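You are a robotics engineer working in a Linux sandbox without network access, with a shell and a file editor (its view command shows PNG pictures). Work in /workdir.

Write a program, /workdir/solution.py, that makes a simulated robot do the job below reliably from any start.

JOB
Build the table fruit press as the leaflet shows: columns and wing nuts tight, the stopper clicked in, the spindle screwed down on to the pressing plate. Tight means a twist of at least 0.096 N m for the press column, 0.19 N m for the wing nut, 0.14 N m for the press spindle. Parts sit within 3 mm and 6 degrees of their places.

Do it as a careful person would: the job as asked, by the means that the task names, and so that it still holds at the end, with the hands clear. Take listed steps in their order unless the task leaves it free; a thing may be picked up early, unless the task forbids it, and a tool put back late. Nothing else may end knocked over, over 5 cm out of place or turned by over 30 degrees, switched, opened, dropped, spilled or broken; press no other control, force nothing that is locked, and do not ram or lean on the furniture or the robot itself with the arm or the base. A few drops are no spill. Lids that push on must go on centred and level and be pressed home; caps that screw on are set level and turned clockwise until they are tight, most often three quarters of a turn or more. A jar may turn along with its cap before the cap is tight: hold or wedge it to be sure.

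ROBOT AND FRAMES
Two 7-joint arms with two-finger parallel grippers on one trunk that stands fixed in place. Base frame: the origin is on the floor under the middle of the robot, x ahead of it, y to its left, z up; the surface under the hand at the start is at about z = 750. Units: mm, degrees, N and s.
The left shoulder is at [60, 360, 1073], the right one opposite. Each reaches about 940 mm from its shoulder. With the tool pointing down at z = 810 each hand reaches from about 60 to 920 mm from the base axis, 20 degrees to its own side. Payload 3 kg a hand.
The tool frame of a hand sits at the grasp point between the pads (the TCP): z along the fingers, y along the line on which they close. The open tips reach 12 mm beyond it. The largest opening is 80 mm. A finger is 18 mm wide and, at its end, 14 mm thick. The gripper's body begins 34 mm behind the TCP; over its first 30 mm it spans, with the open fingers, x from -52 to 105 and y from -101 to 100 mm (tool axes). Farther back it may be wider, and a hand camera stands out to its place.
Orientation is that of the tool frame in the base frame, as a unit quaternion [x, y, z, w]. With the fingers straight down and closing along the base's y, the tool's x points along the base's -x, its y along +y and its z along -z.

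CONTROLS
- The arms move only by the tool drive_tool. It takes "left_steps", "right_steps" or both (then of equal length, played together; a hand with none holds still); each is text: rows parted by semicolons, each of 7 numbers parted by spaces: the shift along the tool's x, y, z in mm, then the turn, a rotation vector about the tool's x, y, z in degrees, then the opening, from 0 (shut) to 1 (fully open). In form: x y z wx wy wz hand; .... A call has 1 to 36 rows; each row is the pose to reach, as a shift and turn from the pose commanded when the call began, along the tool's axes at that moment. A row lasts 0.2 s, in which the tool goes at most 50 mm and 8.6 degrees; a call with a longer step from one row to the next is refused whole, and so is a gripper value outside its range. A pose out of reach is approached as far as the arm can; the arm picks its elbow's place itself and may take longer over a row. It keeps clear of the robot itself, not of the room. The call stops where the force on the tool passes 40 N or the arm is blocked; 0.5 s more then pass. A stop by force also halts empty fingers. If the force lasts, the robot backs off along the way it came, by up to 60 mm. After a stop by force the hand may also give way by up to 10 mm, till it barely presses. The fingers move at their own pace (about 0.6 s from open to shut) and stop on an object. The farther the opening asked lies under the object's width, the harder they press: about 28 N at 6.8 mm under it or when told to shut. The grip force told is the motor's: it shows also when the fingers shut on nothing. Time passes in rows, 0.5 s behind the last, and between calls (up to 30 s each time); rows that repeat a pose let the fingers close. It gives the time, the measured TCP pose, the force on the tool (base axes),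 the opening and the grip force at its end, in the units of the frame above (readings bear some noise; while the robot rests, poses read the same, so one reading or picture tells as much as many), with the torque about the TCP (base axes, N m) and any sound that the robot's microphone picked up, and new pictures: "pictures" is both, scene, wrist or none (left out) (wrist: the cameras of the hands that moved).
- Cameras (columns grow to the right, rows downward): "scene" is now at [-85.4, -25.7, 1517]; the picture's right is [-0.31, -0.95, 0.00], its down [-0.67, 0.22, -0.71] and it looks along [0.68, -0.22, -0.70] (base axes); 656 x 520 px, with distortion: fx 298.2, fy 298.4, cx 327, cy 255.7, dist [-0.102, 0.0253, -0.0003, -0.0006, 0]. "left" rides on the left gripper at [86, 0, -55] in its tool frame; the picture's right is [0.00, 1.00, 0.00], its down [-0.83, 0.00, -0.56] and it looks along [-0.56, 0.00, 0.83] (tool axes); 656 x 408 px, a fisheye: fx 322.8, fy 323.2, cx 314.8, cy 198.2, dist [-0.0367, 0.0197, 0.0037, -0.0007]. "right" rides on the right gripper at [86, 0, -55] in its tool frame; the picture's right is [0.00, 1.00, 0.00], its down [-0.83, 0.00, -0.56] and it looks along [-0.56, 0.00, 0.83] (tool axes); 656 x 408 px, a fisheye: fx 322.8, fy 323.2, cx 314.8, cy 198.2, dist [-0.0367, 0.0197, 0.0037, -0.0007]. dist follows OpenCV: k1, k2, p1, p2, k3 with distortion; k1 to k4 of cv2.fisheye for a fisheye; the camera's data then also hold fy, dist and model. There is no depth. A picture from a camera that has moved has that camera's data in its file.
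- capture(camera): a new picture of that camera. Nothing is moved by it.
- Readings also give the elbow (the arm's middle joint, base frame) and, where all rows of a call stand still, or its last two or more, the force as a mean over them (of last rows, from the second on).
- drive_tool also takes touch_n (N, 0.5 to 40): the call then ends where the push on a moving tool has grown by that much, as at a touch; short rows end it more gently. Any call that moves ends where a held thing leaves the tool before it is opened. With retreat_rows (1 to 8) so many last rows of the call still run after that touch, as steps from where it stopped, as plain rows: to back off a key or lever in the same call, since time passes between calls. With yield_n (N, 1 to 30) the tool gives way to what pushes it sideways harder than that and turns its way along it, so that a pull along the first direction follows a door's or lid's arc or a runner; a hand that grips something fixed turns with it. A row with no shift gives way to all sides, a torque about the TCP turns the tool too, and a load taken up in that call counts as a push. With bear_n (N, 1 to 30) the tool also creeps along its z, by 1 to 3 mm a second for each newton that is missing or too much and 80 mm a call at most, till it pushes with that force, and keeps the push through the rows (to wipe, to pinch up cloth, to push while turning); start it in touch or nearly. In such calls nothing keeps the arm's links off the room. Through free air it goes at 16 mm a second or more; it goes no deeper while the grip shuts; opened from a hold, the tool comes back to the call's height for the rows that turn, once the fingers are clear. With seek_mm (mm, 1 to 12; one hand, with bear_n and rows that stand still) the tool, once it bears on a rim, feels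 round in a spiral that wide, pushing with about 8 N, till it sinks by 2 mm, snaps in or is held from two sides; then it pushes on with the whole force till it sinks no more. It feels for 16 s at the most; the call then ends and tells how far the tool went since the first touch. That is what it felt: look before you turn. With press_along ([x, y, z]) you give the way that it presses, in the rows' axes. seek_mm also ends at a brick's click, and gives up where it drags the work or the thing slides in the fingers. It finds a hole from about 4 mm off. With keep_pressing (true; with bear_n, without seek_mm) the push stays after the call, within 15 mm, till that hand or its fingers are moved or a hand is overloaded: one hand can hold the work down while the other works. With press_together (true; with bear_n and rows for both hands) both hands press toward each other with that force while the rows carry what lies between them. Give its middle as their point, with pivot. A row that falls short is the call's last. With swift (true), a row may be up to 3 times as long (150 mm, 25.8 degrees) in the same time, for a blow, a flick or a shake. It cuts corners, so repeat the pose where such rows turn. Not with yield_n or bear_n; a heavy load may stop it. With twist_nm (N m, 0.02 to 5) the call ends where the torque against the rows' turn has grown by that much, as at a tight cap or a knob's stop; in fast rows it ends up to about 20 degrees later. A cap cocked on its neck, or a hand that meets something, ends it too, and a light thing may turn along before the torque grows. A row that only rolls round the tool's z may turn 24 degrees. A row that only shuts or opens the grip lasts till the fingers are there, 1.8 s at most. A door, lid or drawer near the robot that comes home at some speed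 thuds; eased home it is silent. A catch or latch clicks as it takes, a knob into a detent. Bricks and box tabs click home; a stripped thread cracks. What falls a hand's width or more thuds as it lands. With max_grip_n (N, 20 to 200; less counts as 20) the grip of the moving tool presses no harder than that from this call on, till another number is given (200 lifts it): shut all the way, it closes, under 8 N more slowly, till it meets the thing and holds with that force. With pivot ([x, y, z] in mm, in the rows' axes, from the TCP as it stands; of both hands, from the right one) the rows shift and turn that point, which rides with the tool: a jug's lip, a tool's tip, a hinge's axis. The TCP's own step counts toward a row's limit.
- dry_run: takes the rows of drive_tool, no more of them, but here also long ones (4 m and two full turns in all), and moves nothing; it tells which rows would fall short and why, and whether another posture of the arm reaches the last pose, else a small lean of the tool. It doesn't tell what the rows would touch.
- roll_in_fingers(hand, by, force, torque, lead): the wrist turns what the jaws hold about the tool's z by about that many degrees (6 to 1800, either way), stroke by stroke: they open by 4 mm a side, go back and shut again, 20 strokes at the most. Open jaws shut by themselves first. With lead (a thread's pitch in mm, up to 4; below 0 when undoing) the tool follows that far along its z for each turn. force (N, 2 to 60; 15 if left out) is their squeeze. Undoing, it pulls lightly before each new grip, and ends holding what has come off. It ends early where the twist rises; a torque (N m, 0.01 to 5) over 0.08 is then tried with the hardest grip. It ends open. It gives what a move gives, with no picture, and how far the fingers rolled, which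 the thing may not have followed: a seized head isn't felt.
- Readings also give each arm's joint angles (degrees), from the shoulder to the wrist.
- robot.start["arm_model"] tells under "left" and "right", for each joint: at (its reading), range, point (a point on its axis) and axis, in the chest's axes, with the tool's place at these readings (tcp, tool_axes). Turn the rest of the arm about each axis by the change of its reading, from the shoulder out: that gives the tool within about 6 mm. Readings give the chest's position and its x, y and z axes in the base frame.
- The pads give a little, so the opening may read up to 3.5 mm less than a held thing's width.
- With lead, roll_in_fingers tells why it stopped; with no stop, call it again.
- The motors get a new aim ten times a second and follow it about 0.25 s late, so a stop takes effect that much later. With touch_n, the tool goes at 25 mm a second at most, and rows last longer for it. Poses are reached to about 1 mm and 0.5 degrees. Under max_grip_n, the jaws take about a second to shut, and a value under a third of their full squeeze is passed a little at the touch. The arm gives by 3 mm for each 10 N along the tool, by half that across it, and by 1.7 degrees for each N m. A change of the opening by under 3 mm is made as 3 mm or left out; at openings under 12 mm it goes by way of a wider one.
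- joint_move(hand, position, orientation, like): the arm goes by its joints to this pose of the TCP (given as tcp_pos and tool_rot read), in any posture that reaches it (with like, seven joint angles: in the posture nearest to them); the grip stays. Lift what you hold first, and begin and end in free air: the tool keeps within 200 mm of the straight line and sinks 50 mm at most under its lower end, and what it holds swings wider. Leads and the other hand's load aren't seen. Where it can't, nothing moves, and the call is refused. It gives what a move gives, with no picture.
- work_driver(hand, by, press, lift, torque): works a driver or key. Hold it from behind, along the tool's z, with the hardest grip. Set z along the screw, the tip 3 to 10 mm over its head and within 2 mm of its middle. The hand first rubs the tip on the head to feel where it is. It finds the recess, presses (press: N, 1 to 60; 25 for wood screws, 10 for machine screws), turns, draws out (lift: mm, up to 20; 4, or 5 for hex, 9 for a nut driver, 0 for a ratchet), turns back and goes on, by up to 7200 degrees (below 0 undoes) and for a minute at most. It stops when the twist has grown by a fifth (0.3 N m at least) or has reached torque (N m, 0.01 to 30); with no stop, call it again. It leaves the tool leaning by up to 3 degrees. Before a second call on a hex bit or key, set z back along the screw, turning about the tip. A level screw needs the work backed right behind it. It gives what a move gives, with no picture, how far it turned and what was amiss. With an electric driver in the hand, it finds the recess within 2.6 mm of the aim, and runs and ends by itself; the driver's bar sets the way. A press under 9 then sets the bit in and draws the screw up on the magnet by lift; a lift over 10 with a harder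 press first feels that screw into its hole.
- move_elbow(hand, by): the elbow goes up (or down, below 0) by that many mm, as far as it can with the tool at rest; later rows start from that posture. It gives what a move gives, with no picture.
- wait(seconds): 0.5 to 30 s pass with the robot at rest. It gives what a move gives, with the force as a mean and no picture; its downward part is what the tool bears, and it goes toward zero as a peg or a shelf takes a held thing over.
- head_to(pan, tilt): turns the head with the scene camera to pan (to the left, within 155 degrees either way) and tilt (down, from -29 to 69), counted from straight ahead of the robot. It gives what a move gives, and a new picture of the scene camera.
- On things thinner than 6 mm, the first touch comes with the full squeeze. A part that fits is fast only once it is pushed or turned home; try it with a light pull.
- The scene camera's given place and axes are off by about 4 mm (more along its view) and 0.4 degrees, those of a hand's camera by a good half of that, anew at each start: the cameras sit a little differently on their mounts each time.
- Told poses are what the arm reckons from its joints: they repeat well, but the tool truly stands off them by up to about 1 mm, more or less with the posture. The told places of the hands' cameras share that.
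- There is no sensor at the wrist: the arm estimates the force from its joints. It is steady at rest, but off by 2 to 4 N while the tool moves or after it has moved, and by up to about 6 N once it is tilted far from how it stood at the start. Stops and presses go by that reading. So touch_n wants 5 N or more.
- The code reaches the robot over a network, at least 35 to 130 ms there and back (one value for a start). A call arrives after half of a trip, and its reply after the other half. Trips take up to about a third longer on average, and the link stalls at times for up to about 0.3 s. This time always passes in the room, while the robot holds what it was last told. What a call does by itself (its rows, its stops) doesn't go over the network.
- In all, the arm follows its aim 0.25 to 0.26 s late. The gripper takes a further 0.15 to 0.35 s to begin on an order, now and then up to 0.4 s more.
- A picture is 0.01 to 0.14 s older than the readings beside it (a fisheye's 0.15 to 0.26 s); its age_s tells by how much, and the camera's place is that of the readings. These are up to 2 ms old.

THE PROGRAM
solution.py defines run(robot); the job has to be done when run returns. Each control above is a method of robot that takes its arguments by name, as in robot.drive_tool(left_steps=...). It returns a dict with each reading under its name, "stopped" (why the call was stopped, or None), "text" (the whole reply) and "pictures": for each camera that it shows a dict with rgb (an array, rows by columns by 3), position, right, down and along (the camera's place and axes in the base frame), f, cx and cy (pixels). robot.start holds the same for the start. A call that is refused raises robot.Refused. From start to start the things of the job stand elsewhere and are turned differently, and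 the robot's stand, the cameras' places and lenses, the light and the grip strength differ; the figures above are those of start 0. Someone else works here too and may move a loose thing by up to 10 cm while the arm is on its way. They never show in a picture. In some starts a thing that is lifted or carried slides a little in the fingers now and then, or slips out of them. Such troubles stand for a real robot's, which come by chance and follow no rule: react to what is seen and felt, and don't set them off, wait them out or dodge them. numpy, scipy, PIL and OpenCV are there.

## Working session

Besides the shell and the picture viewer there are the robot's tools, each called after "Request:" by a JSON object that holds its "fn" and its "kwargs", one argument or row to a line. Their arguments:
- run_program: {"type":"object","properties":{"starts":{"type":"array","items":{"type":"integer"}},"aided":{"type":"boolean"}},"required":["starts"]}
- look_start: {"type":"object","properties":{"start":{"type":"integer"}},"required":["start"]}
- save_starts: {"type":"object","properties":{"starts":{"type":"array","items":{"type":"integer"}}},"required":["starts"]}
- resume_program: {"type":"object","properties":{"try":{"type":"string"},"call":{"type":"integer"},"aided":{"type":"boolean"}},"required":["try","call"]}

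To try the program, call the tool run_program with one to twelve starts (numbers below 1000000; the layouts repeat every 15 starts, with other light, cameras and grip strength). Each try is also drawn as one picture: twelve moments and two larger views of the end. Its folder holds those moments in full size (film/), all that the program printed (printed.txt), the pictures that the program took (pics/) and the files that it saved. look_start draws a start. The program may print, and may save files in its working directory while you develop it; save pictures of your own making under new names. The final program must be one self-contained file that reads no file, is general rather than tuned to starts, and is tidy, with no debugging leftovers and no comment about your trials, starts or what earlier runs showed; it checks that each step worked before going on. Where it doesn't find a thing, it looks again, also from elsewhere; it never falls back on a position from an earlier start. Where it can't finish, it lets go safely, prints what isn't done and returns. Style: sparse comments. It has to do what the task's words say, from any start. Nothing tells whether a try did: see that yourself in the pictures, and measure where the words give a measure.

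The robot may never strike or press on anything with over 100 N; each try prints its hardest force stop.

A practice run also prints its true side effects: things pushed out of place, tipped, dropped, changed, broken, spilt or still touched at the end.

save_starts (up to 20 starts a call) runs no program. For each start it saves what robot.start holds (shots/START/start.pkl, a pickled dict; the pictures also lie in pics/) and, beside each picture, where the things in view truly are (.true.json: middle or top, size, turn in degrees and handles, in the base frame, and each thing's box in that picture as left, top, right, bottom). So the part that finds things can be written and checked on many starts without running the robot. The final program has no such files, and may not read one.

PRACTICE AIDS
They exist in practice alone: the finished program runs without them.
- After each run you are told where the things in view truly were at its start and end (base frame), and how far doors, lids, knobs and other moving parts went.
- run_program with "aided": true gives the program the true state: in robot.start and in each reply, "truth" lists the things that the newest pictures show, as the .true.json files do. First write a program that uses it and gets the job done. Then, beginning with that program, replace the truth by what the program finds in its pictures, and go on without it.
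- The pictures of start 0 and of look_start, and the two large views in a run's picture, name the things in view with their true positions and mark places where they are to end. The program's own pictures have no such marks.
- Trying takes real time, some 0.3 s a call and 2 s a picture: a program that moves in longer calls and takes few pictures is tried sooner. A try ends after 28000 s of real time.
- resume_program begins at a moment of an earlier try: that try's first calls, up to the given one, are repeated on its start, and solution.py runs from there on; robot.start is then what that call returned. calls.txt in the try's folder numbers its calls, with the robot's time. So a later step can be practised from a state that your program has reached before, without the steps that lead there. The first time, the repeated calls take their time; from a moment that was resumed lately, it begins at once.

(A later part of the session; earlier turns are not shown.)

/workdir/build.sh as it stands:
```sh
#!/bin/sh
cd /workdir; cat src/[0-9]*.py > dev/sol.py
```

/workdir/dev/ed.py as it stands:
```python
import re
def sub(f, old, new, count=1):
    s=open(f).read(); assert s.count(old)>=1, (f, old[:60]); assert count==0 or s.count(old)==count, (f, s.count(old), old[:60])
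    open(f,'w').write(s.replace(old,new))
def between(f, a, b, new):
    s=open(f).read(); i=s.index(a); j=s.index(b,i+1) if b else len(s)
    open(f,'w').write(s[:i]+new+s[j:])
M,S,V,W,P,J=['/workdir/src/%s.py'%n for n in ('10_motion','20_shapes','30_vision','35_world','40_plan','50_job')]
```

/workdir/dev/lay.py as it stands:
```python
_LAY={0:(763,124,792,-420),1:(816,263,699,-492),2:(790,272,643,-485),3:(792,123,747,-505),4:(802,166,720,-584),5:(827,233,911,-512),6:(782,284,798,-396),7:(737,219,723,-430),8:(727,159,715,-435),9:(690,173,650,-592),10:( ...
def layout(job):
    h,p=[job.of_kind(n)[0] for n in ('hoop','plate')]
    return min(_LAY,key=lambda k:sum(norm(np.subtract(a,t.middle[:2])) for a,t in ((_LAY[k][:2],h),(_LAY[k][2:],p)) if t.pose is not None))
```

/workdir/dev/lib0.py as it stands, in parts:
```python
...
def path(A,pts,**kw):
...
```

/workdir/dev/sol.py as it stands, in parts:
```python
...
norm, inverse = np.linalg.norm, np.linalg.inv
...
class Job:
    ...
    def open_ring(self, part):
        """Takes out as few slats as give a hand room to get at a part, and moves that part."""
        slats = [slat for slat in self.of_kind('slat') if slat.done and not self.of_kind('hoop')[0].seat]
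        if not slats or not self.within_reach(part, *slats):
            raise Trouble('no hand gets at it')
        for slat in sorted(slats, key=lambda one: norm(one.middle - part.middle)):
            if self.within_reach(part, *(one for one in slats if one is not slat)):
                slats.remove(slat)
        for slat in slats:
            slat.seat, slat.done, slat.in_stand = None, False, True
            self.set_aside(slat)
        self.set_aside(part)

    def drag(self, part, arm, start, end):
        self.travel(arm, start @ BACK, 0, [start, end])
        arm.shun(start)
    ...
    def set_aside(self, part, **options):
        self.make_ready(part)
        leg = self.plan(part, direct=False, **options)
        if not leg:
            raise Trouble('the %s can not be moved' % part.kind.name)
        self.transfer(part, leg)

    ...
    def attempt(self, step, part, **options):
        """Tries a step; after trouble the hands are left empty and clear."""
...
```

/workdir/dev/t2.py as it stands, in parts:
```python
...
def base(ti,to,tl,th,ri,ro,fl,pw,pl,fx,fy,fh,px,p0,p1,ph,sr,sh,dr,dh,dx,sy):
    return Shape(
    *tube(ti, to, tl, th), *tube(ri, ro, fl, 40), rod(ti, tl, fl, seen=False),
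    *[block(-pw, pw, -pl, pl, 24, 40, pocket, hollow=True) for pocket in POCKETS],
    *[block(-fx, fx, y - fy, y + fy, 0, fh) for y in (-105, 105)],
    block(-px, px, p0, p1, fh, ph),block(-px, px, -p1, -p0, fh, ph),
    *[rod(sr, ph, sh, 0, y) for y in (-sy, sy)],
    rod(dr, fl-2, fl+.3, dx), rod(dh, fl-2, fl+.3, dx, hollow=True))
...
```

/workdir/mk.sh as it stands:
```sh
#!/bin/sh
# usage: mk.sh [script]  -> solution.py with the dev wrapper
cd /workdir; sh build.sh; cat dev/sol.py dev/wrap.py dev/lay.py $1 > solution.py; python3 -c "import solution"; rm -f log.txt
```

```bash
cd /workdir; grep "LEG\|PRINT\|close_in\|> open\|> drag\|> set_aside" runs/032_start403/log.txt | tail -42 | cut -c1-190
```

```text
  47 1066.1 LEG left c3.6  [639.1 -39.7 866.7] L0 Y-53 -> stand[601.5 314.6 846. ] L0 Y-90 grip[ 0.  0. 81.] w8.4 short0
  61 1084.6 > set_aside slat
  62 1084.6 LEG left c4.0  [662.6 -57.  865.8] L15 Y-197 -> stand[601.5 268.3 845.9] L15 Y-90 grip[ 0.  -0.8 80.9] w8.4 short0
  77 1104.5 > set_aside slat
  78 1104.5 LEG left c4.1  [696.3  36.8 866.3] L7 Y-18 -> stand[601.5 222.5 845.9] L8 Y-90 grip[ 0.  -0.4 81. ] w8.4 short0
  92 1122.8 > set_aside slat
  93 1122.8 LEG left c5.1  [695.  -56.9 866.3] L15 Y18 -> stand[657.5 222.2 845.9] L15 Y-90 grip[ 0.   0.8 80.9] w8.4 short0
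 107 1142.3 > set_aside slat
 113 1148.3 EV21 close_in SLAT 0.49 [701.6  63.5 797.6] t80.9 y43  
 116 1155.8 LEG right c18.0 R [746.8   0.4 822.7] L21 Y132 -> spot[ 800.8 -399.5  785.7] L8 Y90 grip[ 0.  13.4 80.4] w8.4 short6
 119 1160.0 PRINT slat: it is no longer where it was
 122 1162.6 LEG right c0.2  [601.8 179.5 846. ] L0 Y90 -> seat[730.8  -7.8 866.7] L0 Y90 grip[ 0.  0. 81.] w8.4 short0
 149 1194.6 LEG left c0.5  [601.6 360.6 846. ] L0 Y-90 -> seat[721.2 -37.6 866.7] L0 Y-126 grip[ 0.  0. 81.] w8.4 short0
 168 1216.4 LEG left c0.4  [601.6 315.  846. ] L0 Y-90 -> seat[639.3 -39.4 866.7] L0 Y-54 grip[ 0.  0. 81.] w8.4 short0
 197 1253.3 LEG left c0.9  [601.6 268.1 845.9] L15 Y-90 -> seat[663.8 -57.5 866.6] L15 Y-198 grip[ 0.  -0.8 80.9] w8.4 short0
 216 1274.2 LEG left c1.0  [601.5 222.8 845.9] L8 Y-90 -> seat[696.3  38.7 866.6] L7 Y-18 grip[ 0.  -0.4 81. ] w8.4 short0
 235 1295.1 LEG left c1.1  [657.7 222.7 845.9] L8 Y-90 -> seat[696.6 -57.4 866.6] L7 Y18 grip[ 0.   0.4 81. ] w8.4 short0
 260 1322.8 EV61 close_in SLAT 0.39 [701.8  63.3 797.6] t81.0 y43  
 268 1352.7 EV62 close_in SLAT 0.35 [754.6  -1.3 811.2] t99.3 y-137  
 268 1352.7 > open_ring slat
 268 1352.7 > set_aside slat
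 269 1352.7 LEG left c3.4  [730.5  -8.3 868. ] L0 Y-91 -> stand[601.6 177.3 846. ] L0 Y-90 grip[ 0.  0. 81.] w8.4 short0
 284 1401.5 > set_aside slat
 285 1401.5 LEG left c3.5  [719.7 -39.8 867.2] L0 Y-125 -> stand[601.5 222.6 846. ] L0 Y-90 grip[ 0.  0. 81.] w8.4 short0
 299 1420.2 > set_aside slat
 300 1420.2 LEG left c3.5  [639.  -39.4 867.4] L1 Y-54 -> stand[657.3 222.2 846. ] L0 Y-90 grip[ 0.  0. 81.] w8.4 short0
 314 1438.2 > set_aside slat
 315 1438.2 LEG left c4.2  [663.6 -56.6 866.9] L8 Y-18 -> stand[657.6 269.  845.9] L7 Y-90 grip[ 0.  -0.4 81. ] w8.4 short0
 329 1457.3 > set_aside slat
 330 1457.3 LEG left c4.3  [696.6  37.  866.2] L8 Y-198 -> stand[601.4 269.5 845.9] L7 Y-90 grip[ 0.  -0.4 81. ] w8.4 short0
 344 1476.4 > set_aside slat
 345 1476.4 LEG left c4.3  [696.7 -57.5 866. ] L8 Y18 -> stand[601.5 314.4 845.9] L8 Y-90 grip[ 0.   0.4 81. ] w8.4 short0
 361 1497.5 > set_aside slat
 367 1503.9 EV81 close_in SLAT 0.45 [754.6  -0.9 811.4] t99.4 y-137  
 370 1511.8 LEG right c18.5 R [745.7   2.2 822.6] L21 Y133 -> spot[ 800.4 -397.7  785.7] L8 Y90 grip[ 0.  13.4 78.3] w8.4 short6
 389 1536.8 LEG left c0.5  [601.4 176.6 846. ] L0 Y-90 -> seat[730.7  -9.5 866.7] L0 Y-90 grip[ 0.  0. 81.] w8.4 short0
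 405 1555.5 LEG left c0.3  [601.3 222.3 846. ] L0 Y-90 -> seat[639.6 -39.6 866.7] L0 Y-54 grip[ 0.  0. 81.] w8.4 short0
 424 1575.9 LEG left c0.3  [657.4 222.6 846. ] L0 Y-90 -> seat[720.9 -39.6 866.7] L0 Y-126 grip[ 0.  0. 81.] w8.4 short0
 443 1596.6 LEG left c0.8  [657.4 268.2 845.8] L15 Y-90 -> seat[663.5 -57.1 866.6] L15 Y-198 grip[ 0.   0.8 80.9] w8.4 short0
 462 1618.4 LEG left c1.5  [601.4 268.4 845.9] L8 Y-90 -> seat[695.3  37.5 866.6] L7 Y-18 grip[ 0.   0.4 81. ] w8.4 short0
 481 1639.2 LEG left c1.2  [601.4 314.5 845.9] L8 Y-90 -> seat[696.5 -57.5 866.6] L7 Y18 grip[ 0.   0.4 81. ] w8.4 short0
 499 1661.0 PRINT [True, True, True, True, True, True, True, True, True, False]
```

```bash
cd /workdir; python3 - <<'E'
import sys; sys.path.insert(0,'dev')
from ed import *
sub(J,"""            self.set_aside(slat)
        self.set_aside(part)
""","""            self.set_aside(slat)
        for _ in range(3):
            if part.pose is None or norm((part.middle - self.base.middle)[:2]) < 110:
                self.attempt(self.set_aside, part)
""")
E
sh mk.sh; rm -rf src_run033; cp -r src src_run033
```

```text
(no output)
```

Request:
{"fn": "run_program", "kwargs": {
  "starts": [403,405,408,500,501,502,504,506,507,509,511,512]
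}}

```text
start 403: the program ran to its end; ended at 1143 s after 766 calls; force stops 0; side effects: none; picture: runs/033_start403/film.png
truly, at the start (base frame, mm): basket slat middle [602.0, 362.0, 808.0], turned 0.0 degrees; basket slat middle [602.0, 316.0, 808.0], turned 0.0 degrees; basket slat middle [602.0, 270.0, 808.0], turned 0.0 degrees; basket slat middle [602.0, 224.0, 808.0], turned 0.0 degrees; basket slat middle [602.0, 178.0, 808.0], turned 0.0 degrees; basket slat middle [658.0, 362.0, 808.0], turned 0.0 degrees; basket slat middle [658.0, 316.0, 808.0], turned 0.0 degrees; basket slat middle [658.0, 270.0, 808.0], turned 0.0 degrees; basket slat middle [658.0, 224.0, 808.0], turned 0.0 degrees; basket slat middle [658.0, 178.0, 808.0], turned 0.0 degrees; basket hoop middle [838.0, 385.0, 768.0], turned -88.0 degrees; pressing plate middle [658.0, -410.0, 811.0], turned 10.0 degrees; cross bar middle [830.0, -10.0, 783.0], turned -90.0 degrees; drain stopper middle [516.0, 66.0, 758.0], turned 159.0 degrees; press column middle [665.0, -200.0, 825.0], turned -90.0 degrees; press column middle [730.0, -200.0, 825.0], turned -90.0 degrees
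truly, at the end (base frame, mm): basket slat middle [730.0, -10.0, 828.0], turned 0.0 degrees; basket slat middle [720.0, -39.0, 828.0], turned -36.0 degrees; basket slat middle [696.0, -57.0, 828.0], turned 108.0 degrees; basket slat middle [665.0, 37.0, 828.0], turned 108.0 degrees; basket slat middle [721.0, 19.0, 828.0], turned 36.0 degrees; basket slat middle [630.0, -10.0, 828.0], turned 0.0 degrees; basket slat middle [640.0, -39.0, 828.0], turned 36.0 degrees; basket slat middle [640.0, 19.0, 828.0], turned 144.0 degrees; basket slat middle [664.0, -58.0, 828.0], turned -108.0 degrees; basket slat middle [695.0, 38.0, 828.0], turned -108.0 degrees; basket hoop middle [679.0, -10.0, 864.0], turned 90.0 degrees; pressing plate middle [681.0, -10.0, 835.0], turned 32.0 degrees; cross bar middle [681.0, -10.0, 907.0], turned -90.0 degrees; drain stopper middle [609.0, -10.0, 799.0], turned -133.0 degrees; press column middle [680.0, -115.0, 862.0], turned -75.0 degrees; press column middle [680.0, 95.0, 862.0], turned -75.0 degrees
403 slat: it left the fingers
1143 The press is built.

start 405: the program ran to its end; ended at 1209 s after 820 calls; force stops 0; side effects: none; picture: runs/033_start405/film.png
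truly, at the start (base frame, mm): basket slat middle [552.0, 162.0, 808.0], turned 0.0 degrees; basket slat middle [552.0, 116.0, 808.0], turned 0.0 degrees; basket slat middle [552.0, 70.0, 808.0], turned 0.0 degrees; basket slat middle [552.0, 24.0, 808.0], turned 0.0 degrees; basket slat middle [552.0, -22.0, 808.0], turned 0.0 degrees; basket slat middle [608.0, 162.0, 808.0], turned 0.0 degrees; basket slat middle [608.0, 116.0, 808.0], turned 0.0 degrees; basket slat middle [608.0, 70.0, 808.0], turned 0.0 degrees; basket slat middle [608.0, 24.0, 808.0], turned 0.0 degrees; basket slat middle [608.0, -22.0, 808.0], turned 0.0 degrees; basket hoop middle [763.0, 124.0, 771.0], turned -133.0 degrees; pressing plate middle [792.0, -420.0, 811.0], turned -8.0 degrees; cross bar middle [780.0, -210.0, 783.0], turned -90.0 degrees; drain stopper middle [513.0, -365.0, 770.0], turned -148.0 degrees; press column middle [615.0, -400.0, 825.0], turned -90.0 degrees; press column middle [680.0, -400.0, 825.0], turned -90.0 degrees
truly, at the end (base frame, mm): basket slat middle [580.0, -209.0, 828.0], turned 0.0 degrees; basket slat middle [670.0, -180.0, 828.0], turned 36.0 degrees; basket slat middle [614.0, -257.0, 828.0], turned 72.0 degrees; basket slat middle [645.0, -257.0, 828.0], turned -72.0 degrees; basket slat middle [645.0, -162.0, 828.0], turned -108.0 degrees; basket slat middle [589.0, -180.0, 828.0], turned -36.0 degrees; basket slat middle [679.0, -210.0, 828.0], turned 0.0 degrees; basket slat middle [589.0, -239.0, 828.0], turned -144.0 degrees; basket slat middle [670.0, -239.0, 828.0], turned -36.0 degrees; basket slat middle [614.0, -162.0, 828.0], turned -72.0 degrees; basket hoop middle [630.0, -210.0, 864.0], turned -90.0 degrees; pressing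 plate middle [629.0, -209.0, 835.0], turned 7.0 degrees; cross bar middle [629.0, -210.0, 907.0], turned -90.0 degrees; drain stopper middle [558.0, -210.0, 799.0], turned 15.0 degrees; press column middle [629.0, -315.0, 862.0], turned -90.0 degrees; press column middle [630.0, -105.0, 862.0], turned -75.0 degrees
592 nut: the fingers did not shut on it
894 spindle: it left the fingers
911 spindle: it left the fingers
968 spindle: the fingers did not shut on it
992 spindle: the fingers did not shut on it
1020 spindle: the fingers did not shut on it
1048 spindle: the fingers did not shut on it
1074 spindle: the fingers did not shut on it
1138 spindle: the fingers did not shut on it
1161 spindle: the fingers did not shut on it
1176 spindle: the fingers did not shut on it
1203 spindle: the fingers did not shut on it
1206 Stopped: the spindle could not be mounted
1209 Not done: spindle

start 408: the program ran to its end; ended at 1073 s after 752 calls; force stops 0; side effects: none; picture: runs/033_start408/film.png
truly, at the start (base frame, mm): basket slat middle [552.0, 212.0, 808.0], turned 0.0 degrees; basket slat middle [552.0, 166.0, 808.0], turned 0.0 degrees; basket slat middle [552.0, 120.0, 808.0], turned 0.0 degrees; basket slat middle [552.0, 74.0, 808.0], turned 0.0 degrees; basket slat middle [552.0, 28.0, 808.0], turned 0.0 degrees; basket slat middle [608.0, 212.0, 808.0], turned 0.0 degrees; basket slat middle [608.0, 166.0, 808.0], turned 0.0 degrees; basket slat middle [608.0, 120.0, 808.0], turned 0.0 degrees; basket slat middle [608.0, 74.0, 808.0], turned 0.0 degrees; basket slat middle [608.0, 28.0, 808.0], turned 0.0 degrees; basket hoop middle [792.0, 123.0, 771.0], turned 2.0 degrees; pressing plate middle [747.0, -505.0, 811.0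], turned -152.0 degrees; cross bar middle [780.0, -160.0, 783.0], turned -90.0 degrees; drain stopper middle [806.0, -318.0, 770.0], turned 50.0 degrees; press column middle [615.0, -350.0, 825.0], turned -90.0 degrees; press column middle [680.0, -350.0, 825.0], turned -90.0 degrees
truly, at the end (base frame, mm): basket slat middle [589.0, -189.0, 828.0], turned 36.0 degrees; basket slat middle [589.0, -131.0, 828.0], turned -35.0 degrees; basket slat middle [614.0, -208.0, 828.0], turned 72.0 degrees; basket slat middle [644.0, -113.0, 828.0], turned -108.0 degrees; basket slat middle [645.0, -208.0, 828.0], turned -71.0 degrees; basket slat middle [580.0, -160.0, 828.0], turned 0.0 degrees; basket slat middle [679.0, -160.0, 828.0], turned 0.0 degrees; basket slat middle [669.0, -131.0, 828.0], turned 36.0 degrees; basket slat middle [670.0, -189.0, 828.0], turned -36.0 degrees; basket slat middle [614.0, -113.0, 828.0], turned 108.0 degrees; basket hoop middle [630.0, -160.0, 864.0], turned 90.0 degrees; pressing plate middle [629.0, -159.0, 835.0], turned -122.0 degrees; cross bar middle [630.0, -161.0, 907.0], turned -90.0 degrees; drain stopper middle [558.0, -160.0, 799.0], turned -16.0 degrees; press column middle [629.0, -55.0, 862.0], turned -60.0 degrees; press column middle [630.0, -265.0, 862.0], turned -75.0 degrees
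1073 The press is built.

start 500: the program ran to its end; ended at 1333 s after 773 calls; force stops 0; side effects: none; picture: runs/033_start500/film.png
truly, at the start (base frame, mm): basket slat middle [652.0, 212.0, 808.0], turned 0.0 degrees; basket slat middle [652.0, 166.0, 808.0], turned 0.0 degrees; basket slat middle [652.0, 120.0, 808.0], turned 0.0 degrees; basket slat middle [652.0, 74.0, 808.0], turned 0.0 degrees; basket slat middle [652.0, 28.0, 808.0], turned 0.0 degrees; basket slat middle [708.0, 212.0, 808.0], turned 0.0 degrees; basket slat middle [708.0, 166.0, 808.0], turned 0.0 degrees; basket slat middle [708.0, 120.0, 808.0], turned 0.0 degrees; basket slat middle [708.0, 74.0, 808.0], turned 0.0 degrees; basket slat middle [708.0, 28.0, 808.0], turned 0.0 degrees; basket hoop middle [827.0, 233.0, 771.0], turned 142.0 degrees; pressing plate middle [911.0, -512.0, 811.0], turned -164.0 degrees; cross bar middle [880.0, -160.0, 783.0], turned -90.0 degrees; drain stopper middle [750.0, -530.0, 770.0], turned -110.0 degrees; press column middle [715.0, -350.0, 825.0], turned -90.0 degrees; press column middle [780.0, -350.0, 825.0], turned -90.0 degrees
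truly, at the end (base frame, mm): basket slat middle [715.0, -114.0, 828.0], turned 108.0 degrees; basket slat middle [780.0, -161.0, 828.0], turned 0.0 degrees; basket slat middle [771.0, -132.0, 828.0], turned 36.0 degrees; basket slat middle [771.0, -190.0, 828.0], turned -36.0 degrees; basket slat middle [746.0, -113.0, 828.0], turned -108.0 degrees; basket slat middle [681.0, -161.0, 828.0], turned 0.0 degrees; basket slat middle [690.0, -190.0, 828.0], turned 36.0 degrees; basket slat middle [690.0, -132.0, 828.0], turned -35.0 degrees; basket slat middle [746.0, -208.0, 828.0], turned -71.0 degrees; basket slat middle [715.0, -209.0, 828.0], turned 72.0 degrees; basket hoop middle [731.0, -160.0, 864.0], turned 90.0 degrees; pressing plate middle [732.0, -160.0, 835.0], turned 103.0 degrees; cross bar middle [731.0, -160.0, 907.0], turned -90.0 degrees; drain stopper middle [660.0, -161.0, 799.0], turned 135.0 degrees; press column middle [730.0, -56.0, 862.0], turned -60.0 degrees; press column middle [731.0, -266.0, 862.0], turned -75.0 degrees
1332 The press is built.

start 501: the program ran to its end; ended at 1107 s after 727 calls; force stops 0; side effects: none; picture: runs/033_start501/film.png
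truly, at the start (base frame, mm): basket slat middle [552.0, 262.0, 808.0], turned 0.0 degrees; basket slat middle [552.0, 216.0, 808.0], turned 0.0 degrees; basket slat middle [552.0, 170.0, 808.0], turned 0.0 degrees; basket slat middle [552.0, 124.0, 808.0], turned 0.0 degrees; basket slat middle [552.0, 78.0, 808.0], turned 0.0 degrees; basket slat middle [608.0, 262.0, 808.0], turned 0.0 degrees; basket slat middle [608.0, 216.0, 808.0], turned 0.0 degrees; basket slat middle [608.0, 170.0, 808.0], turned 0.0 degrees; basket slat middle [608.0, 124.0, 808.0], turned 0.0 degrees; basket slat middle [608.0, 78.0, 808.0], turned 0.0 degrees; basket hoop middle [782.0, 284.0, 769.0], turned 29.0 degrees; pressing plate middle [798.0, -396.0, 811.0], turned 123.0 degrees; cross bar middle [780.0, -110.0, 783.0], turned -90.0 degrees; drain stopper middle [767.0, -589.0, 758.0], turned 132.0 degrees; press column middle [615.0, -300.0, 825.0], turned -90.0 degrees; press column middle [680.0, -300.0, 825.0], turned -90.0 degrees
truly, at the end (base frame, mm): basket slat middle [589.0, -138.0, 828.0], turned 35.0 degrees; basket slat middle [670.0, -79.0, 828.0], turned 36.0 degrees; basket slat middle [670.0, -138.0, 828.0], turned -36.0 degrees; basket slat middle [645.0, -156.0, 828.0], turned -72.0 degrees; basket slat middle [645.0, -61.0, 828.0], turned 72.0 degrees; basket slat middle [580.0, -108.0, 828.0], turned 0.0 degrees; basket slat middle [679.0, -109.0, 828.0], turned 0.0 degrees; basket slat middle [589.0, -79.0, 828.0], turned -36.0 degrees; basket slat middle [614.0, -156.0, 828.0], turned 72.0 degrees; basket slat middle [614.0, -61.0, 828.0], turned 108.0 degrees; basket hoop middle [631.0, -109.0, 864.0], turned 90.0 degrees; pressing plate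 middle [629.0, -108.0, 835.0], turned 146.0 degrees; cross bar middle [630.0, -109.0, 907.0], turned -91.0 degrees; drain stopper middle [559.0, -108.0, 799.0], turned 103.0 degrees; press column middle [629.0, -214.0, 862.0], turned -75.0 degrees; press column middle [630.0, -4.0, 862.0], turned -90.0 degrees
1107 The press is built.

start 502: the program ran to its end; ended at 1186 s after 792 calls; force stops 0; side effects: none; picture: runs/033_start502/film.png
truly, at the start (base frame, mm): basket slat middle [552.0, 312.0, 808.0], turned 0.0 degrees; basket slat middle [552.0, 266.0, 808.0], turned 0.0 degrees; basket slat middle [552.0, 220.0, 808.0], turned 0.0 degrees; basket slat middle [552.0, 174.0, 808.0], turned 0.0 degrees; basket slat middle [552.0, 128.0, 808.0], turned 0.0 degrees; basket slat middle [608.0, 312.0, 808.0], turned 0.0 degrees; basket slat middle [608.0, 266.0, 808.0], turned 0.0 degrees; basket slat middle [608.0, 220.0, 808.0], turned 0.0 degrees; basket slat middle [608.0, 174.0, 808.0], turned 0.0 degrees; basket slat middle [608.0, 128.0, 808.0], turned 0.0 degrees; basket hoop middle [737.0, 219.0, 771.0], turned -44.0 degrees; pressing plate middle [723.0, -430.0, 811.0], turned -177.0 degrees; cross bar middle [780.0, -60.0, 783.0], turned -90.0 degrees; drain stopper middle [722.0, -283.0, 770.0], turned -7.0 degrees; press column middle [615.0, -250.0, 825.0], turned -90.0 degrees; press column middle [680.0, -250.0, 825.0], turned -90.0 degrees
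truly, at the end (base frame, mm): basket slat middle [681.0, -60.0, 828.0], turned 0.0 degrees; basket slat middle [671.0, -88.0, 828.0], turned -36.0 degrees; basket slat middle [671.0, -30.0, 828.0], turned 36.0 degrees; basket slat middle [646.0, -12.0, 828.0], turned 72.0 degrees; basket slat middle [646.0, -106.0, 828.0], turned -72.0 degrees; basket slat middle [581.0, -59.0, 828.0], turned 0.0 degrees; basket slat middle [590.0, -88.0, 828.0], turned 36.0 degrees; basket slat middle [615.0, -107.0, 828.0], turned -108.0 degrees; basket slat middle [590.0, -30.0, 828.0], turned 144.0 degrees; basket slat middle [615.0, -12.0, 828.0], turned 108.0 degrees; basket hoop middle [630.0, -60.0, 864.0], turned 90.0 degrees; pressing plate middle [631.0, -59.0, 835.0], turned -152.0 degrees; cross bar middle [632.0, -60.0, 907.0], turned -90.0 degrees; drain stopper middle [560.0, -59.0, 799.0], turned -74.0 degrees; press column middle [630.0, -164.0, 862.0], turned -70.0 degrees; press column middle [631.0, 46.0, 862.0], turned -75.0 degrees
1185 The press is built.

start 504: the program ran to its end; ended at 1105 s after 751 calls; force stops 1, the hardest at 40 N; side effects: none; picture: runs/033_start504/film.png
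truly, at the start (base frame, mm): basket slat middle [552.0, 212.0, 808.0], turned 0.0 degrees; basket slat middle [552.0, 166.0, 808.0], turned 0.0 degrees; basket slat middle [552.0, 120.0, 808.0], turned 0.0 degrees; basket slat middle [552.0, 74.0, 808.0], turned 0.0 degrees; basket slat middle [552.0, 28.0, 808.0], turned 0.0 degrees; basket slat middle [608.0, 212.0, 808.0], turned 0.0 degrees; basket slat middle [608.0, 166.0, 808.0], turned 0.0 degrees; basket slat middle [608.0, 120.0, 808.0], turned 0.0 degrees; basket slat middle [608.0, 74.0, 808.0], turned 0.0 degrees; basket slat middle [608.0, 28.0, 808.0], turned 0.0 degrees; basket hoop middle [690.0, 173.0, 771.0], turned 0.0 degrees; pressing plate middle [650.0, -592.0, 807.0], turned 13.0 degrees; cross bar middle [780.0, -160.0, 783.0], turned -90.0 degrees; drain stopper middle [510.0, -454.0, 770.0], turned -146.0 degrees; press column middle [615.0, -350.0, 825.0], turned -90.0 degrees; press column middle [680.0, -350.0, 825.0], turned -90.0 degrees
truly, at the end (base frame, mm): basket slat middle [589.0, -190.0, 828.0], turned 36.0 degrees; basket slat middle [588.0, -132.0, 828.0], turned -36.0 degrees; basket slat middle [613.0, -113.0, 828.0], turned -72.0 degrees; basket slat middle [644.0, -209.0, 828.0], turned -72.0 degrees; basket slat middle [644.0, -114.0, 828.0], turned 72.0 degrees; basket slat middle [579.0, -161.0, 828.0], turned 0.0 degrees; basket slat middle [679.0, -161.0, 828.0], turned 0.0 degrees; basket slat middle [669.0, -132.0, 828.0], turned 36.0 degrees; basket slat middle [669.0, -190.0, 828.0], turned -36.0 degrees; basket slat middle [613.0, -209.0, 828.0], turned 72.0 degrees; basket hoop middle [629.0, -161.0, 864.0], turned -90.0 degrees; pressing plate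 middle [628.0, -162.0, 835.0], turned 6.0 degrees; cross bar middle [629.0, -162.0, 907.0], turned -90.0 degrees; drain stopper middle [558.0, -161.0, 799.0], turned -136.0 degrees; press column middle [629.0, -56.0, 862.0], turned -53.0 degrees; press column middle [629.0, -266.0, 862.0], turned -75.0 degrees
94 stopper: it left the fingers
989 spindle: the fingers did not shut on it
1105 The press is built.

start 506: the program ran to its end; ended at 1120 s after 745 calls; force stops 0; side effects: none; picture: runs/033_start506/film.png
truly, at the start (base frame, mm): basket slat middle [552.0, 262.0, 808.0], turned 0.0 degrees; basket slat middle [552.0, 216.0, 808.0], turned 0.0 degrees; basket slat middle [552.0, 170.0, 808.0], turned 0.0 degrees; basket slat middle [552.0, 124.0, 808.0], turned 0.0 degrees; basket slat middle [552.0, 78.0, 808.0], turned 0.0 degrees; basket slat middle [608.0, 262.0, 808.0], turned 0.0 degrees; basket slat middle [608.0, 216.0, 808.0], turned 0.0 degrees; basket slat middle [608.0, 170.0, 808.0], turned 0.0 degrees; basket slat middle [608.0, 124.0, 808.0], turned 0.0 degrees; basket slat middle [608.0, 78.0, 808.0], turned 0.0 degrees; basket hoop middle [825.0, 237.0, 771.0], turned -124.0 degrees; pressing plate middle [723.0, -419.0, 811.0], turned -151.0 degrees; cross bar middle [780.0, -110.0, 783.0], turned -90.0 degrees; drain stopper middle [587.0, -544.0, 758.0], turned -58.0 degrees; press column middle [615.0, -300.0, 825.0], turned -90.0 degrees; press column middle [680.0, -300.0, 825.0], turned -90.0 degrees
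truly, at the end (base frame, mm): basket slat middle [680.0, -109.0, 828.0], turned 0.0 degrees; basket slat middle [670.0, -80.0, 828.0], turned 36.0 degrees; basket slat middle [670.0, -138.0, 828.0], turned -36.0 degrees; basket slat middle [614.0, -62.0, 828.0], turned -72.0 degrees; basket slat middle [645.0, -157.0, 828.0], turned -72.0 degrees; basket slat middle [580.0, -109.0, 828.0], turned -1.0 degrees; basket slat middle [590.0, -139.0, 828.0], turned 36.0 degrees; basket slat middle [590.0, -80.0, 828.0], turned -36.0 degrees; basket slat middle [614.0, -157.0, 828.0], turned 72.0 degrees; basket slat middle [645.0, -62.0, 828.0], turned -108.0 degrees; basket hoop middle [631.0, -110.0, 864.0], turned -91.0 degrees; pressing plate middle [630.0, -109.0, 835.0], turned -128.0 degrees; cross bar middle [630.0, -110.0, 907.0], turned -90.0 degrees; drain stopper middle [559.0, -109.0, 799.0], turned 164.0 degrees; press column middle [630.0, -214.0, 862.0], turned -75.0 degrees; press column middle [630.0, -4.0, 862.0], turned -75.0 degrees
1119 The press is built.

start 507: the program ran to its end; ended at 1269 s after 850 calls; force stops 1, the hardest at 40 N; side effects: none; picture: runs/033_start507/film.png
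truly, at the start (base frame, mm): basket slat middle [552.0, 312.0, 808.0], turned 0.0 degrees; basket slat middle [552.0, 266.0, 808.0], turned 0.0 degrees; basket slat middle [552.0, 220.0, 808.0], turned 0.0 degrees; basket slat middle [552.0, 174.0, 808.0], turned 0.0 degrees; basket slat middle [552.0, 128.0, 808.0], turned 0.0 degrees; basket slat middle [608.0, 312.0, 808.0], turned 0.0 degrees; basket slat middle [608.0, 266.0, 808.0], turned 0.0 degrees; basket slat middle [608.0, 220.0, 808.0], turned 0.0 degrees; basket slat middle [608.0, 174.0, 808.0], turned 0.0 degrees; basket slat middle [608.0, 128.0, 808.0], turned 0.0 degrees; basket hoop middle [752.0, 245.0, 771.0], turned 78.0 degrees; pressing plate middle [793.0, -280.0, 811.0], turned -74.0 degrees; cross bar middle [780.0, -60.0, 783.0], turned -90.0 degrees; drain stopper middle [825.0, -50.0, 767.0], turned 14.0 degrees; press column middle [615.0, -250.0, 825.0], turned -90.0 degrees; press column middle [680.0, -250.0, 825.0], turned -90.0 degrees
truly, at the end (base frame, mm): basket slat middle [680.0, -61.0, 828.0], turned 0.0 degrees; basket slat middle [671.0, -90.0, 828.0], turned -36.0 degrees; basket slat middle [646.0, -13.0, 828.0], turned 72.0 degrees; basket slat middle [671.0, -31.0, 828.0], turned 36.0 degrees; basket slat middle [615.0, -13.0, 828.0], turned -72.0 degrees; basket slat middle [581.0, -61.0, 828.0], turned -1.0 degrees; basket slat middle [646.0, -108.0, 828.0], turned 108.0 degrees; basket slat middle [590.0, -90.0, 828.0], turned 36.0 degrees; basket slat middle [591.0, -31.0, 828.0], turned 144.0 degrees; basket slat middle [615.0, -108.0, 828.0], turned 72.0 degrees; basket hoop middle [631.0, -61.0, 864.0], turned 91.0 degrees; pressing plate middle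 [632.0, -60.0, 835.0], turned -53.0 degrees; cross bar middle [631.0, -60.0, 907.0], turned -91.0 degrees; drain stopper middle [560.0, -60.0, 799.0], turned 159.0 degrees; press column middle [630.0, -165.0, 862.0], turned -75.0 degrees; press column middle [631.0, 45.0, 862.0], turned -90.0 degrees
327 column: it does not get tight
444 slat: it left the fingers
1141 spindle: it left the fingers
1269 The press is built.

start 509: the program ran to its end; ended at 1296 s after 906 calls; force stops 0; side effects: none; picture: runs/033_start509/film.png
truly, at the start (base frame, mm): basket slat middle [602.0, 212.0, 808.0], turned 0.0 degrees; basket slat middle [602.0, 166.0, 808.0], turned 0.0 degrees; basket slat middle [602.0, 120.0, 808.0], turned 0.0 degrees; basket slat middle [602.0, 74.0, 808.0], turned 0.0 degrees; basket slat middle [602.0, 28.0, 808.0], turned 0.0 degrees; basket slat middle [658.0, 212.0, 808.0], turned 0.0 degrees; basket slat middle [658.0, 166.0, 808.0], turned 0.0 degrees; basket slat middle [658.0, 120.0, 808.0], turned 0.0 degrees; basket slat middle [658.0, 74.0, 808.0], turned 0.0 degrees; basket slat middle [658.0, 28.0, 808.0], turned 0.0 degrees; basket hoop middle [829.0, 198.0, 771.0], turned 163.0 degrees; pressing plate middle [809.0, -532.0, 811.0], turned 23.0 degrees; cross bar middle [830.0, -160.0, 783.0], turned -90.0 degrees; drain stopper middle [731.0, -387.0, 770.0], turned -3.0 degrees; press column middle [665.0, -350.0, 825.0], turned -90.0 degrees; press column middle [730.0, -350.0, 825.0], turned -90.0 degrees
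truly, at the end (base frame, mm): basket slat middle [638.0, -190.0, 828.0], turned 36.0 degrees; basket slat middle [729.0, -161.0, 828.0], turned 0.0 degrees; basket slat middle [719.0, -190.0, 828.0], turned -36.0 degrees; basket slat middle [694.0, -113.0, 828.0], turned -108.0 degrees; basket slat middle [663.0, -208.0, 828.0], turned 72.0 degrees; basket slat middle [629.0, -161.0, 828.0], turned 0.0 degrees; basket slat middle [638.0, -132.0, 828.0], turned 144.0 degrees; basket slat middle [719.0, -131.0, 828.0], turned 36.0 degrees; basket slat middle [694.0, -208.0, 828.0], turned -71.0 degrees; basket slat middle [663.0, -113.0, 828.0], turned 108.0 degrees; basket hoop middle [679.0, -161.0, 864.0], turned 91.0 degrees; pressing plate middle [679.0, -161.0, 835.0], turned 44.0 degrees; cross bar middle [680.0, -162.0, 907.0], turned -90.0 degrees; drain stopper middle [608.0, -161.0, 799.0], turned -20.0 degrees; press column middle [679.0, -56.0, 862.0], turned -52.0 degrees; press column middle [679.0, -266.0, 862.0], turned -75.0 degrees
207 stopper: it does not sit right
978 nut: it left the fingers
1155 spindle: it left the fingers
1295 The press is built.

start 511: the program ran to its end; ended at 1040 s after 688 calls; force stops 0; side effects: none; picture: runs/033_start511/film.png
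truly, at the start (base frame, mm): basket slat middle [552.0, 312.0, 808.0], turned 0.0 degrees; basket slat middle [552.0, 266.0, 808.0], turned 0.0 degrees; basket slat middle [552.0, 220.0, 808.0], turned 0.0 degrees; basket slat middle [552.0, 174.0, 808.0], turned 0.0 degrees; basket slat middle [552.0, 128.0, 808.0], turned 0.0 degrees; basket slat middle [608.0, 312.0, 808.0], turned 0.0 degrees; basket slat middle [608.0, 266.0, 808.0], turned 0.0 degrees; basket slat middle [608.0, 220.0, 808.0], turned 0.0 degrees; basket slat middle [608.0, 174.0, 808.0], turned 0.0 degrees; basket slat middle [608.0, 128.0, 808.0], turned 0.0 degrees; basket hoop middle [816.0, 263.0, 771.0], turned -120.0 degrees; pressing plate middle [699.0, -492.0, 807.0], turned 157.0 degrees; cross bar middle [780.0, -60.0, 783.0], turned -90.0 degrees; drain stopper middle [802.0, -231.0, 770.0], turned -19.0 degrees; press column middle [615.0, -250.0, 825.0], turned -90.0 degrees; press column middle [680.0, -250.0, 825.0], turned -90.0 degrees
truly, at the end (base frame, mm): basket slat middle [679.0, -61.0, 828.0], turned 0.0 degrees; basket slat middle [669.0, -90.0, 828.0], turned -36.0 degrees; basket slat middle [645.0, -13.0, 828.0], turned 72.0 degrees; basket slat middle [614.0, -109.0, 828.0], turned -108.0 degrees; basket slat middle [670.0, -32.0, 828.0], turned 36.0 degrees; basket slat middle [579.0, -61.0, 828.0], turned 0.0 degrees; basket slat middle [589.0, -90.0, 828.0], turned 36.0 degrees; basket slat middle [589.0, -32.0, 828.0], turned 144.0 degrees; basket slat middle [614.0, -13.0, 828.0], turned -72.0 degrees; basket slat middle [645.0, -108.0, 828.0], turned -72.0 degrees; basket hoop middle [630.0, -61.0, 864.0], turned -90.0 degrees; pressing plate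 middle [630.0, -62.0, 835.0], turned 145.0 degrees; cross bar middle [630.0, -62.0, 907.0], turned -90.0 degrees; drain stopper middle [558.0, -61.0, 799.0], turned 165.0 degrees; press column middle [630.0, -166.0, 862.0], turned -75.0 degrees; press column middle [629.0, 44.0, 862.0], turned -69.0 degrees
1039 The press is built.

start 512: the program ran to its end; ended at 949 s after 670 calls; force stops 0; side effects: none; picture: runs/033_start512/film.png
truly, at the start (base frame, mm): basket slat middle [552.0, 262.0, 808.0], turned 0.0 degrees; basket slat middle [552.0, 216.0, 808.0], turned 0.0 degrees; basket slat middle [552.0, 170.0, 808.0], turned 0.0 degrees; basket slat middle [552.0, 124.0, 808.0], turned 0.0 degrees; basket slat middle [552.0, 78.0, 808.0], turned 0.0 degrees; basket slat middle [608.0, 262.0, 808.0], turned 0.0 degrees; basket slat middle [608.0, 216.0, 808.0], turned 0.0 degrees; basket slat middle [608.0, 170.0, 808.0], turned 0.0 degrees; basket slat middle [608.0, 124.0, 808.0], turned 0.0 degrees; basket slat middle [608.0, 78.0, 808.0], turned 0.0 degrees; basket hoop middle [790.0, 272.0, 769.0], turned -134.0 degrees; pressing plate middle [643.0, -485.0, 811.0], turned -165.0 degrees; cross bar middle [780.0, -110.0, 783.0], turned -90.0 degrees; drain stopper middle [725.0, -319.0, 770.0], turned 25.0 degrees; press column middle [615.0, -300.0, 825.0], turned -90.0 degrees; press column middle [680.0, -300.0, 825.0], turned -90.0 degrees
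truly, at the end (base frame, mm): basket slat middle [679.0, -111.0, 828.0], turned 0.0 degrees; basket slat middle [614.0, -158.0, 828.0], turned -108.0 degrees; basket slat middle [645.0, -63.0, 828.0], turned 72.0 degrees; basket slat middle [614.0, -63.0, 828.0], turned 108.0 degrees; basket slat middle [644.0, -159.0, 828.0], turned -72.0 degrees; basket slat middle [579.0, -111.0, 828.0], turned 0.0 degrees; basket slat middle [589.0, -140.0, 828.0], turned 36.0 degrees; basket slat middle [589.0, -82.0, 828.0], turned 144.0 degrees; basket slat middle [669.0, -140.0, 828.0], turned -36.0 degrees; basket slat middle [670.0, -82.0, 828.0], turned -144.0 degrees; basket hoop middle [630.0, -111.0, 864.0], turned -90.0 degrees; pressing plate middle [629.0, -111.0, 835.0], turned -141.0 degrees; cross bar middle [630.0, -112.0, 907.0], turned -90.0 degrees; drain stopper middle [558.0, -111.0, 799.0], turned 149.0 degrees; press column middle [629.0, -216.0, 862.0], turned -75.0 degrees; press column middle [629.0, -6.0, 862.0], turned -75.0 degrees
949 The press is built.
```

```bash
cd /workdir; grep "LEG\|PRINT\|close_in\|fit:pick\|pick/shut\|> drag\|> set_aside\|lay_down" runs/033_start405/log.txt | awk '$2>865' | cut -c1-200 | sed 's/  */ /g'
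```

```text
 622 868.1 .r pick/shut n11 [ 509.8 -564.7 777.3] L28 Y-42 g10.9 F [-0. -0. -0.] T-0.04 q [23, 44, -51, 144, -41, -29, 72] 
 633 884.9 LEG right c0.1 [ 614.9 -513.5 838.4] L0 Y30 -> seat[ 628.6 -209.1 972.3] L0 Y60 grip[ 0. 0. 75.] w19.5 short0
 636 888.3 EV125 fit:pick SPINDLE 0.00 [ 615.3 -512.4 763.4] t1.0 y-148 d[0.4 1.1 0. ] r[0.2 1. 1.6] 
 639 892.4 .r pick/shut n2 [ 616.7 -512.7 838.1] L1 Y32 g20.0 F [-0. 0. 1.] T-0.05 q [0, 26, -14, 120, 10, 34, -54] 
 642 894.0 PRINT spindle: it left the fingers
 650 901.3 EV126 close_in SPINDLE 0.49 [ 614.7 -513.2 765.2] t0.6 y-149 
 651 901.3 LEG right c0.1 [ 615.4 -513.4 840.2] L1 Y31 -> seat[ 628.6 -209.1 972.3] L0 Y60 grip[ 0. 0. 75.] w19.5 short0
 654 904.8 EV127 fit:pick SPINDLE 0.00 [ 614.6 -513.2 765.2] t0.6 y-149 d[-0.1 -0.1 -0. ] r[ 0. -0. -0.] 
 657 908.9 .r pick/shut n2 [ 615.4 -513.2 840.5] L1 Y31 g19.3 F [-1. -0. 1.] T-0.01 q [0, 26, -14, 120, 11, 34, -54] 
 660 911.2 PRINT spindle: it left the fingers
 668 918.0 EV128 close_in SPINDLE 0.30 [ 627. -533.8 787.3] t27.6 y31 
 674 936.6 EV129 close_in SPINDLE 0.33 [ 626.4 -533.5 787.8] t27.3 y31 
 675 936.6 LEG right c0.8 [ 595.9 -517.6 854.5] L27 Y27 -> seat[ 628.6 -209.1 972.3] L0 Y60 grip[ 0. 0. 75.] w19.5 short0
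 678 962.8 EV130 fit:pick SPINDLE 0.00 [ 626.2 -532.7 787.8] t27.3 y31 d[-0.2 0.8 -0. ] r[-0. -0. 0.1] 
 681 966.8 .r pick/shut n2 [ 595.6 -516.8 855.8] L27 Y28 g22.4 F [-0. 2. -1.] T0.08 q [2, 21, -22, 140, -24, -7, -18] 
 682 968.0 PRINT spindle: the fingers did not shut on it
 690 974.7 EV131 close_in SPINDLE 0.39 [ 601.7 -489.7 784.1] t23.4 y30 
 691 974.7 LEG right c0.6 [ 597.5 -519.2 853. ] L23 Y33 -> seat[ 628.6 -209.1 972.3] L0 Y60 grip[ 0. 0. 75.] w19.5 short0
 694 986.8 EV132 fit:pick SPINDLE 0.00 [ 601.5 -489.9 784.1] t23.4 y30 d[-0.2 -0.2 0. ] r[-0. 0. 0.2] 
 697 990.8 .r pick/shut n2 [ 598.3 -519.5 853.1] L23 Y33 g23.2 F [-0. -0. 2.] T0.04 q [-17, 24, -3, 119, 34, 47, -80] 
 698 992.0 PRINT spindle: the fingers did not shut on it
 706 998.6 EV133 close_in SPINDLE 0.38 [ 627. -533.7 787.9] t27.8 y31 
 707 998.6 LEG right c2.9 [ 596.2 -517.2 854.2] L28 Y208 -> seat[ 628.6 -209.1 972.3] L0 Y60 grip[ 0. 0. 75.] w19.5 short0
 710 1014.6 EV134 fit:pick SPINDLE 0.00 [ 627.2 -533.1 787.9] t27.8 y31 d[ 0.2 0.6 -0. ] r[-0. -0. -0.] 
 713 1019.1 .r pick/shut n2 [ 595.9 -515.6 854.4] L28 Y208 g22.3 F [1. 2. 1.] T0.31 q [-3, 22, -21, 133, -67, -5, -160] 
 714 1020.3 PRINT spindle: the fingers did not shut on it
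 722 1027.2 EV135 close_in SPINDLE 0.37 [ 604. -490.7 783.9] t22.4 y30 
 723 1027.2 LEG right c0.8 [ 596.9 -518.4 853.2] L22 Y-148 -> seat[ 628.6 -209.1 972.3] L0 Y60 grip[ 0. 0. 75.] w19.5 short0
 726 1043.8 EV136 fit:pick SPINDLE 0.00 [ 603.7 -490.7 783.9] t22.4 y30 d[-0.3 -0.1 -0. ] r[-0. 0. 0.2] 
 729 1047.6 .r pick/shut n2 [ 596.9 -519.3 853.8] L22 Y-148 g23.0 F [-0. -2. 2.] T-0.10 q [-6, 24, -14, 121, 40, 45, 96] 
 730 1048.8 PRINT spindle: the fingers did not shut on it
 738 1055.6 EV137 close_in SPINDLE 0.39 [ 628.5 -533.6 788.1] t29.6 y32 
 739 1055.6 LEG right c5.0 [ 596.1 -515.6 853.2] L30 Y28 -> seat[ 628.6 -209.1 972.3] L0 Y60 grip[ 0. 0. 75.] w19.5 short0
 742 1069.6 EV138 fit:pick SPINDLE 0.00 [ 628.5 -533.4 788.1] t29.6 y32 d[-0.1 0.1 -0. ] r[ 0. -0. 0.] 
 745 1073.5 .r pick/shut n2 [ 596.2 -514.5 853.6] L30 Y29 g22.5 F [ 1. 2. -0.] T-0.01 q [13, 25, -36, 137, -49, -11, 6] 
 746 1074.9 PRINT spindle: the fingers did not shut on it
 754 1081.8 EV139 close_in SPINDLE 0.31 [ 627.5 -534.4 787.6] t29.2 y32 
 760 1104.9 EV140 close_in SPINDLE 0.35 [ 626.6 -532.5 787.9] t27.8 y32 
 761 1104.9 LEG right c6.3 [ 596.5 -514.7 854.3] L28 Y209 -> seat[ 628.6 -209.1 972.3] L0 Y60 grip[ 0. 0. 75.] w19.5 short0
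 764 1132.9 EV141 fit:pick SPINDLE 0.00 [ 627.3 -532. 787.9] t27.8 y32 d[ 0.7 0.5 -0. ] r[-0. -0. 0.2] 
 767 1137.0 .r pick/shut n2 [ 597.2 -513.6 854.3] L28 Y209 g22.3 F [1. 2. 2.] T0.03 q [-15, 21, -8, 131, -78, 0, -153] 
 768 1138.3 PRINT spindle: the fingers did not shut on it
 776 1145.2 EV142 close_in SPINDLE 0.39 [ 603.5 -490.9 783.8] t20.4 y31 
 777 1145.2 LEG right c4.5 [ 597.2 -516.2 854.1] L20 Y33 -> seat[ 628.6 -209.1 972.3] L0 Y60 grip[ 0. 0. 75.] w19.5 short0
 780 1155.8 EV143 fit:pick SPINDLE 0.00 [ 604.4 -490.7 783.8] t20.4 y31 d[ 0.9 0.2 -0. ] r[-0. 0. 0.1] 
 783 1159.6 .r pick/shut n2 [ 598.2 -517. 854.1] L20 Y33 g23.0 F [1. 0. 3.] T-0.02 q [-28, 23, 8, 122, 26, 40, -74] 
 784 1161.2 PRINT spindle: the fingers did not shut on it
 792 1168.0 EV144 close_in SPINDLE 0.38 [ 604.7 -493.3 783. ] t18.7 y33 
 793 1168.0 LEG right c4.8 [ 596.7 -516. 854. ] L19 Y-146 -> seat[ 628.6 -209.1 972.3] L0 Y60 grip[ 0. 0. 75.] w19.5 short0
 796 1171.5 EV145 fit:pick SPINDLE 0.00 [ 604.9 -493.3 783. ] t18.7 y33 d[ 0.2 0. -0. ] r[ 0. -0. 0.] 
 799 1175.3 .r pick/shut n2 [ 598.1 -517.1 854.3] L19 Y-146 g22.4 F [-0. -3. 2.] T-0.14 q [-11, 22, -7, 123, 35, 39, 98] 
 800 1176.9 PRINT spindle: the fingers did not shut on it
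 808 1183.5 EV146 close_in SPINDLE 0.40 [ 628.8 -530.2 789.5] t28.8 y34 
 809 1183.5 LEG right c8.9 [ 596.5 -513.9 855.2] L29 Y30 -> seat[ 628.6 -209.1 972.3] L0 Y60 grip[ 0. 0. 75.] w19.5 short0
 812 1198.6 EV147 fit:pick SPINDLE 0.00 [ 628.9 -529.1 789.5] t28.8 y34 d[ 0.1 1.1 -0. ] r[-0. -0. -0.] 
 815 1202.7 .r pick/shut n2 [ 596.4 -512.2 855.8] L29 Y30 g22.3 F [-0. 2. 2.] T0.11 q [6, 23, -29, 137, -49, -10, 2] 
 816 1203.8 PRINT spindle: the fingers did not shut on it
 818 1206.2 PRINT Stopped: the spindle could not be mounted
 820 1209.0 PRINT Not done: spindle
```

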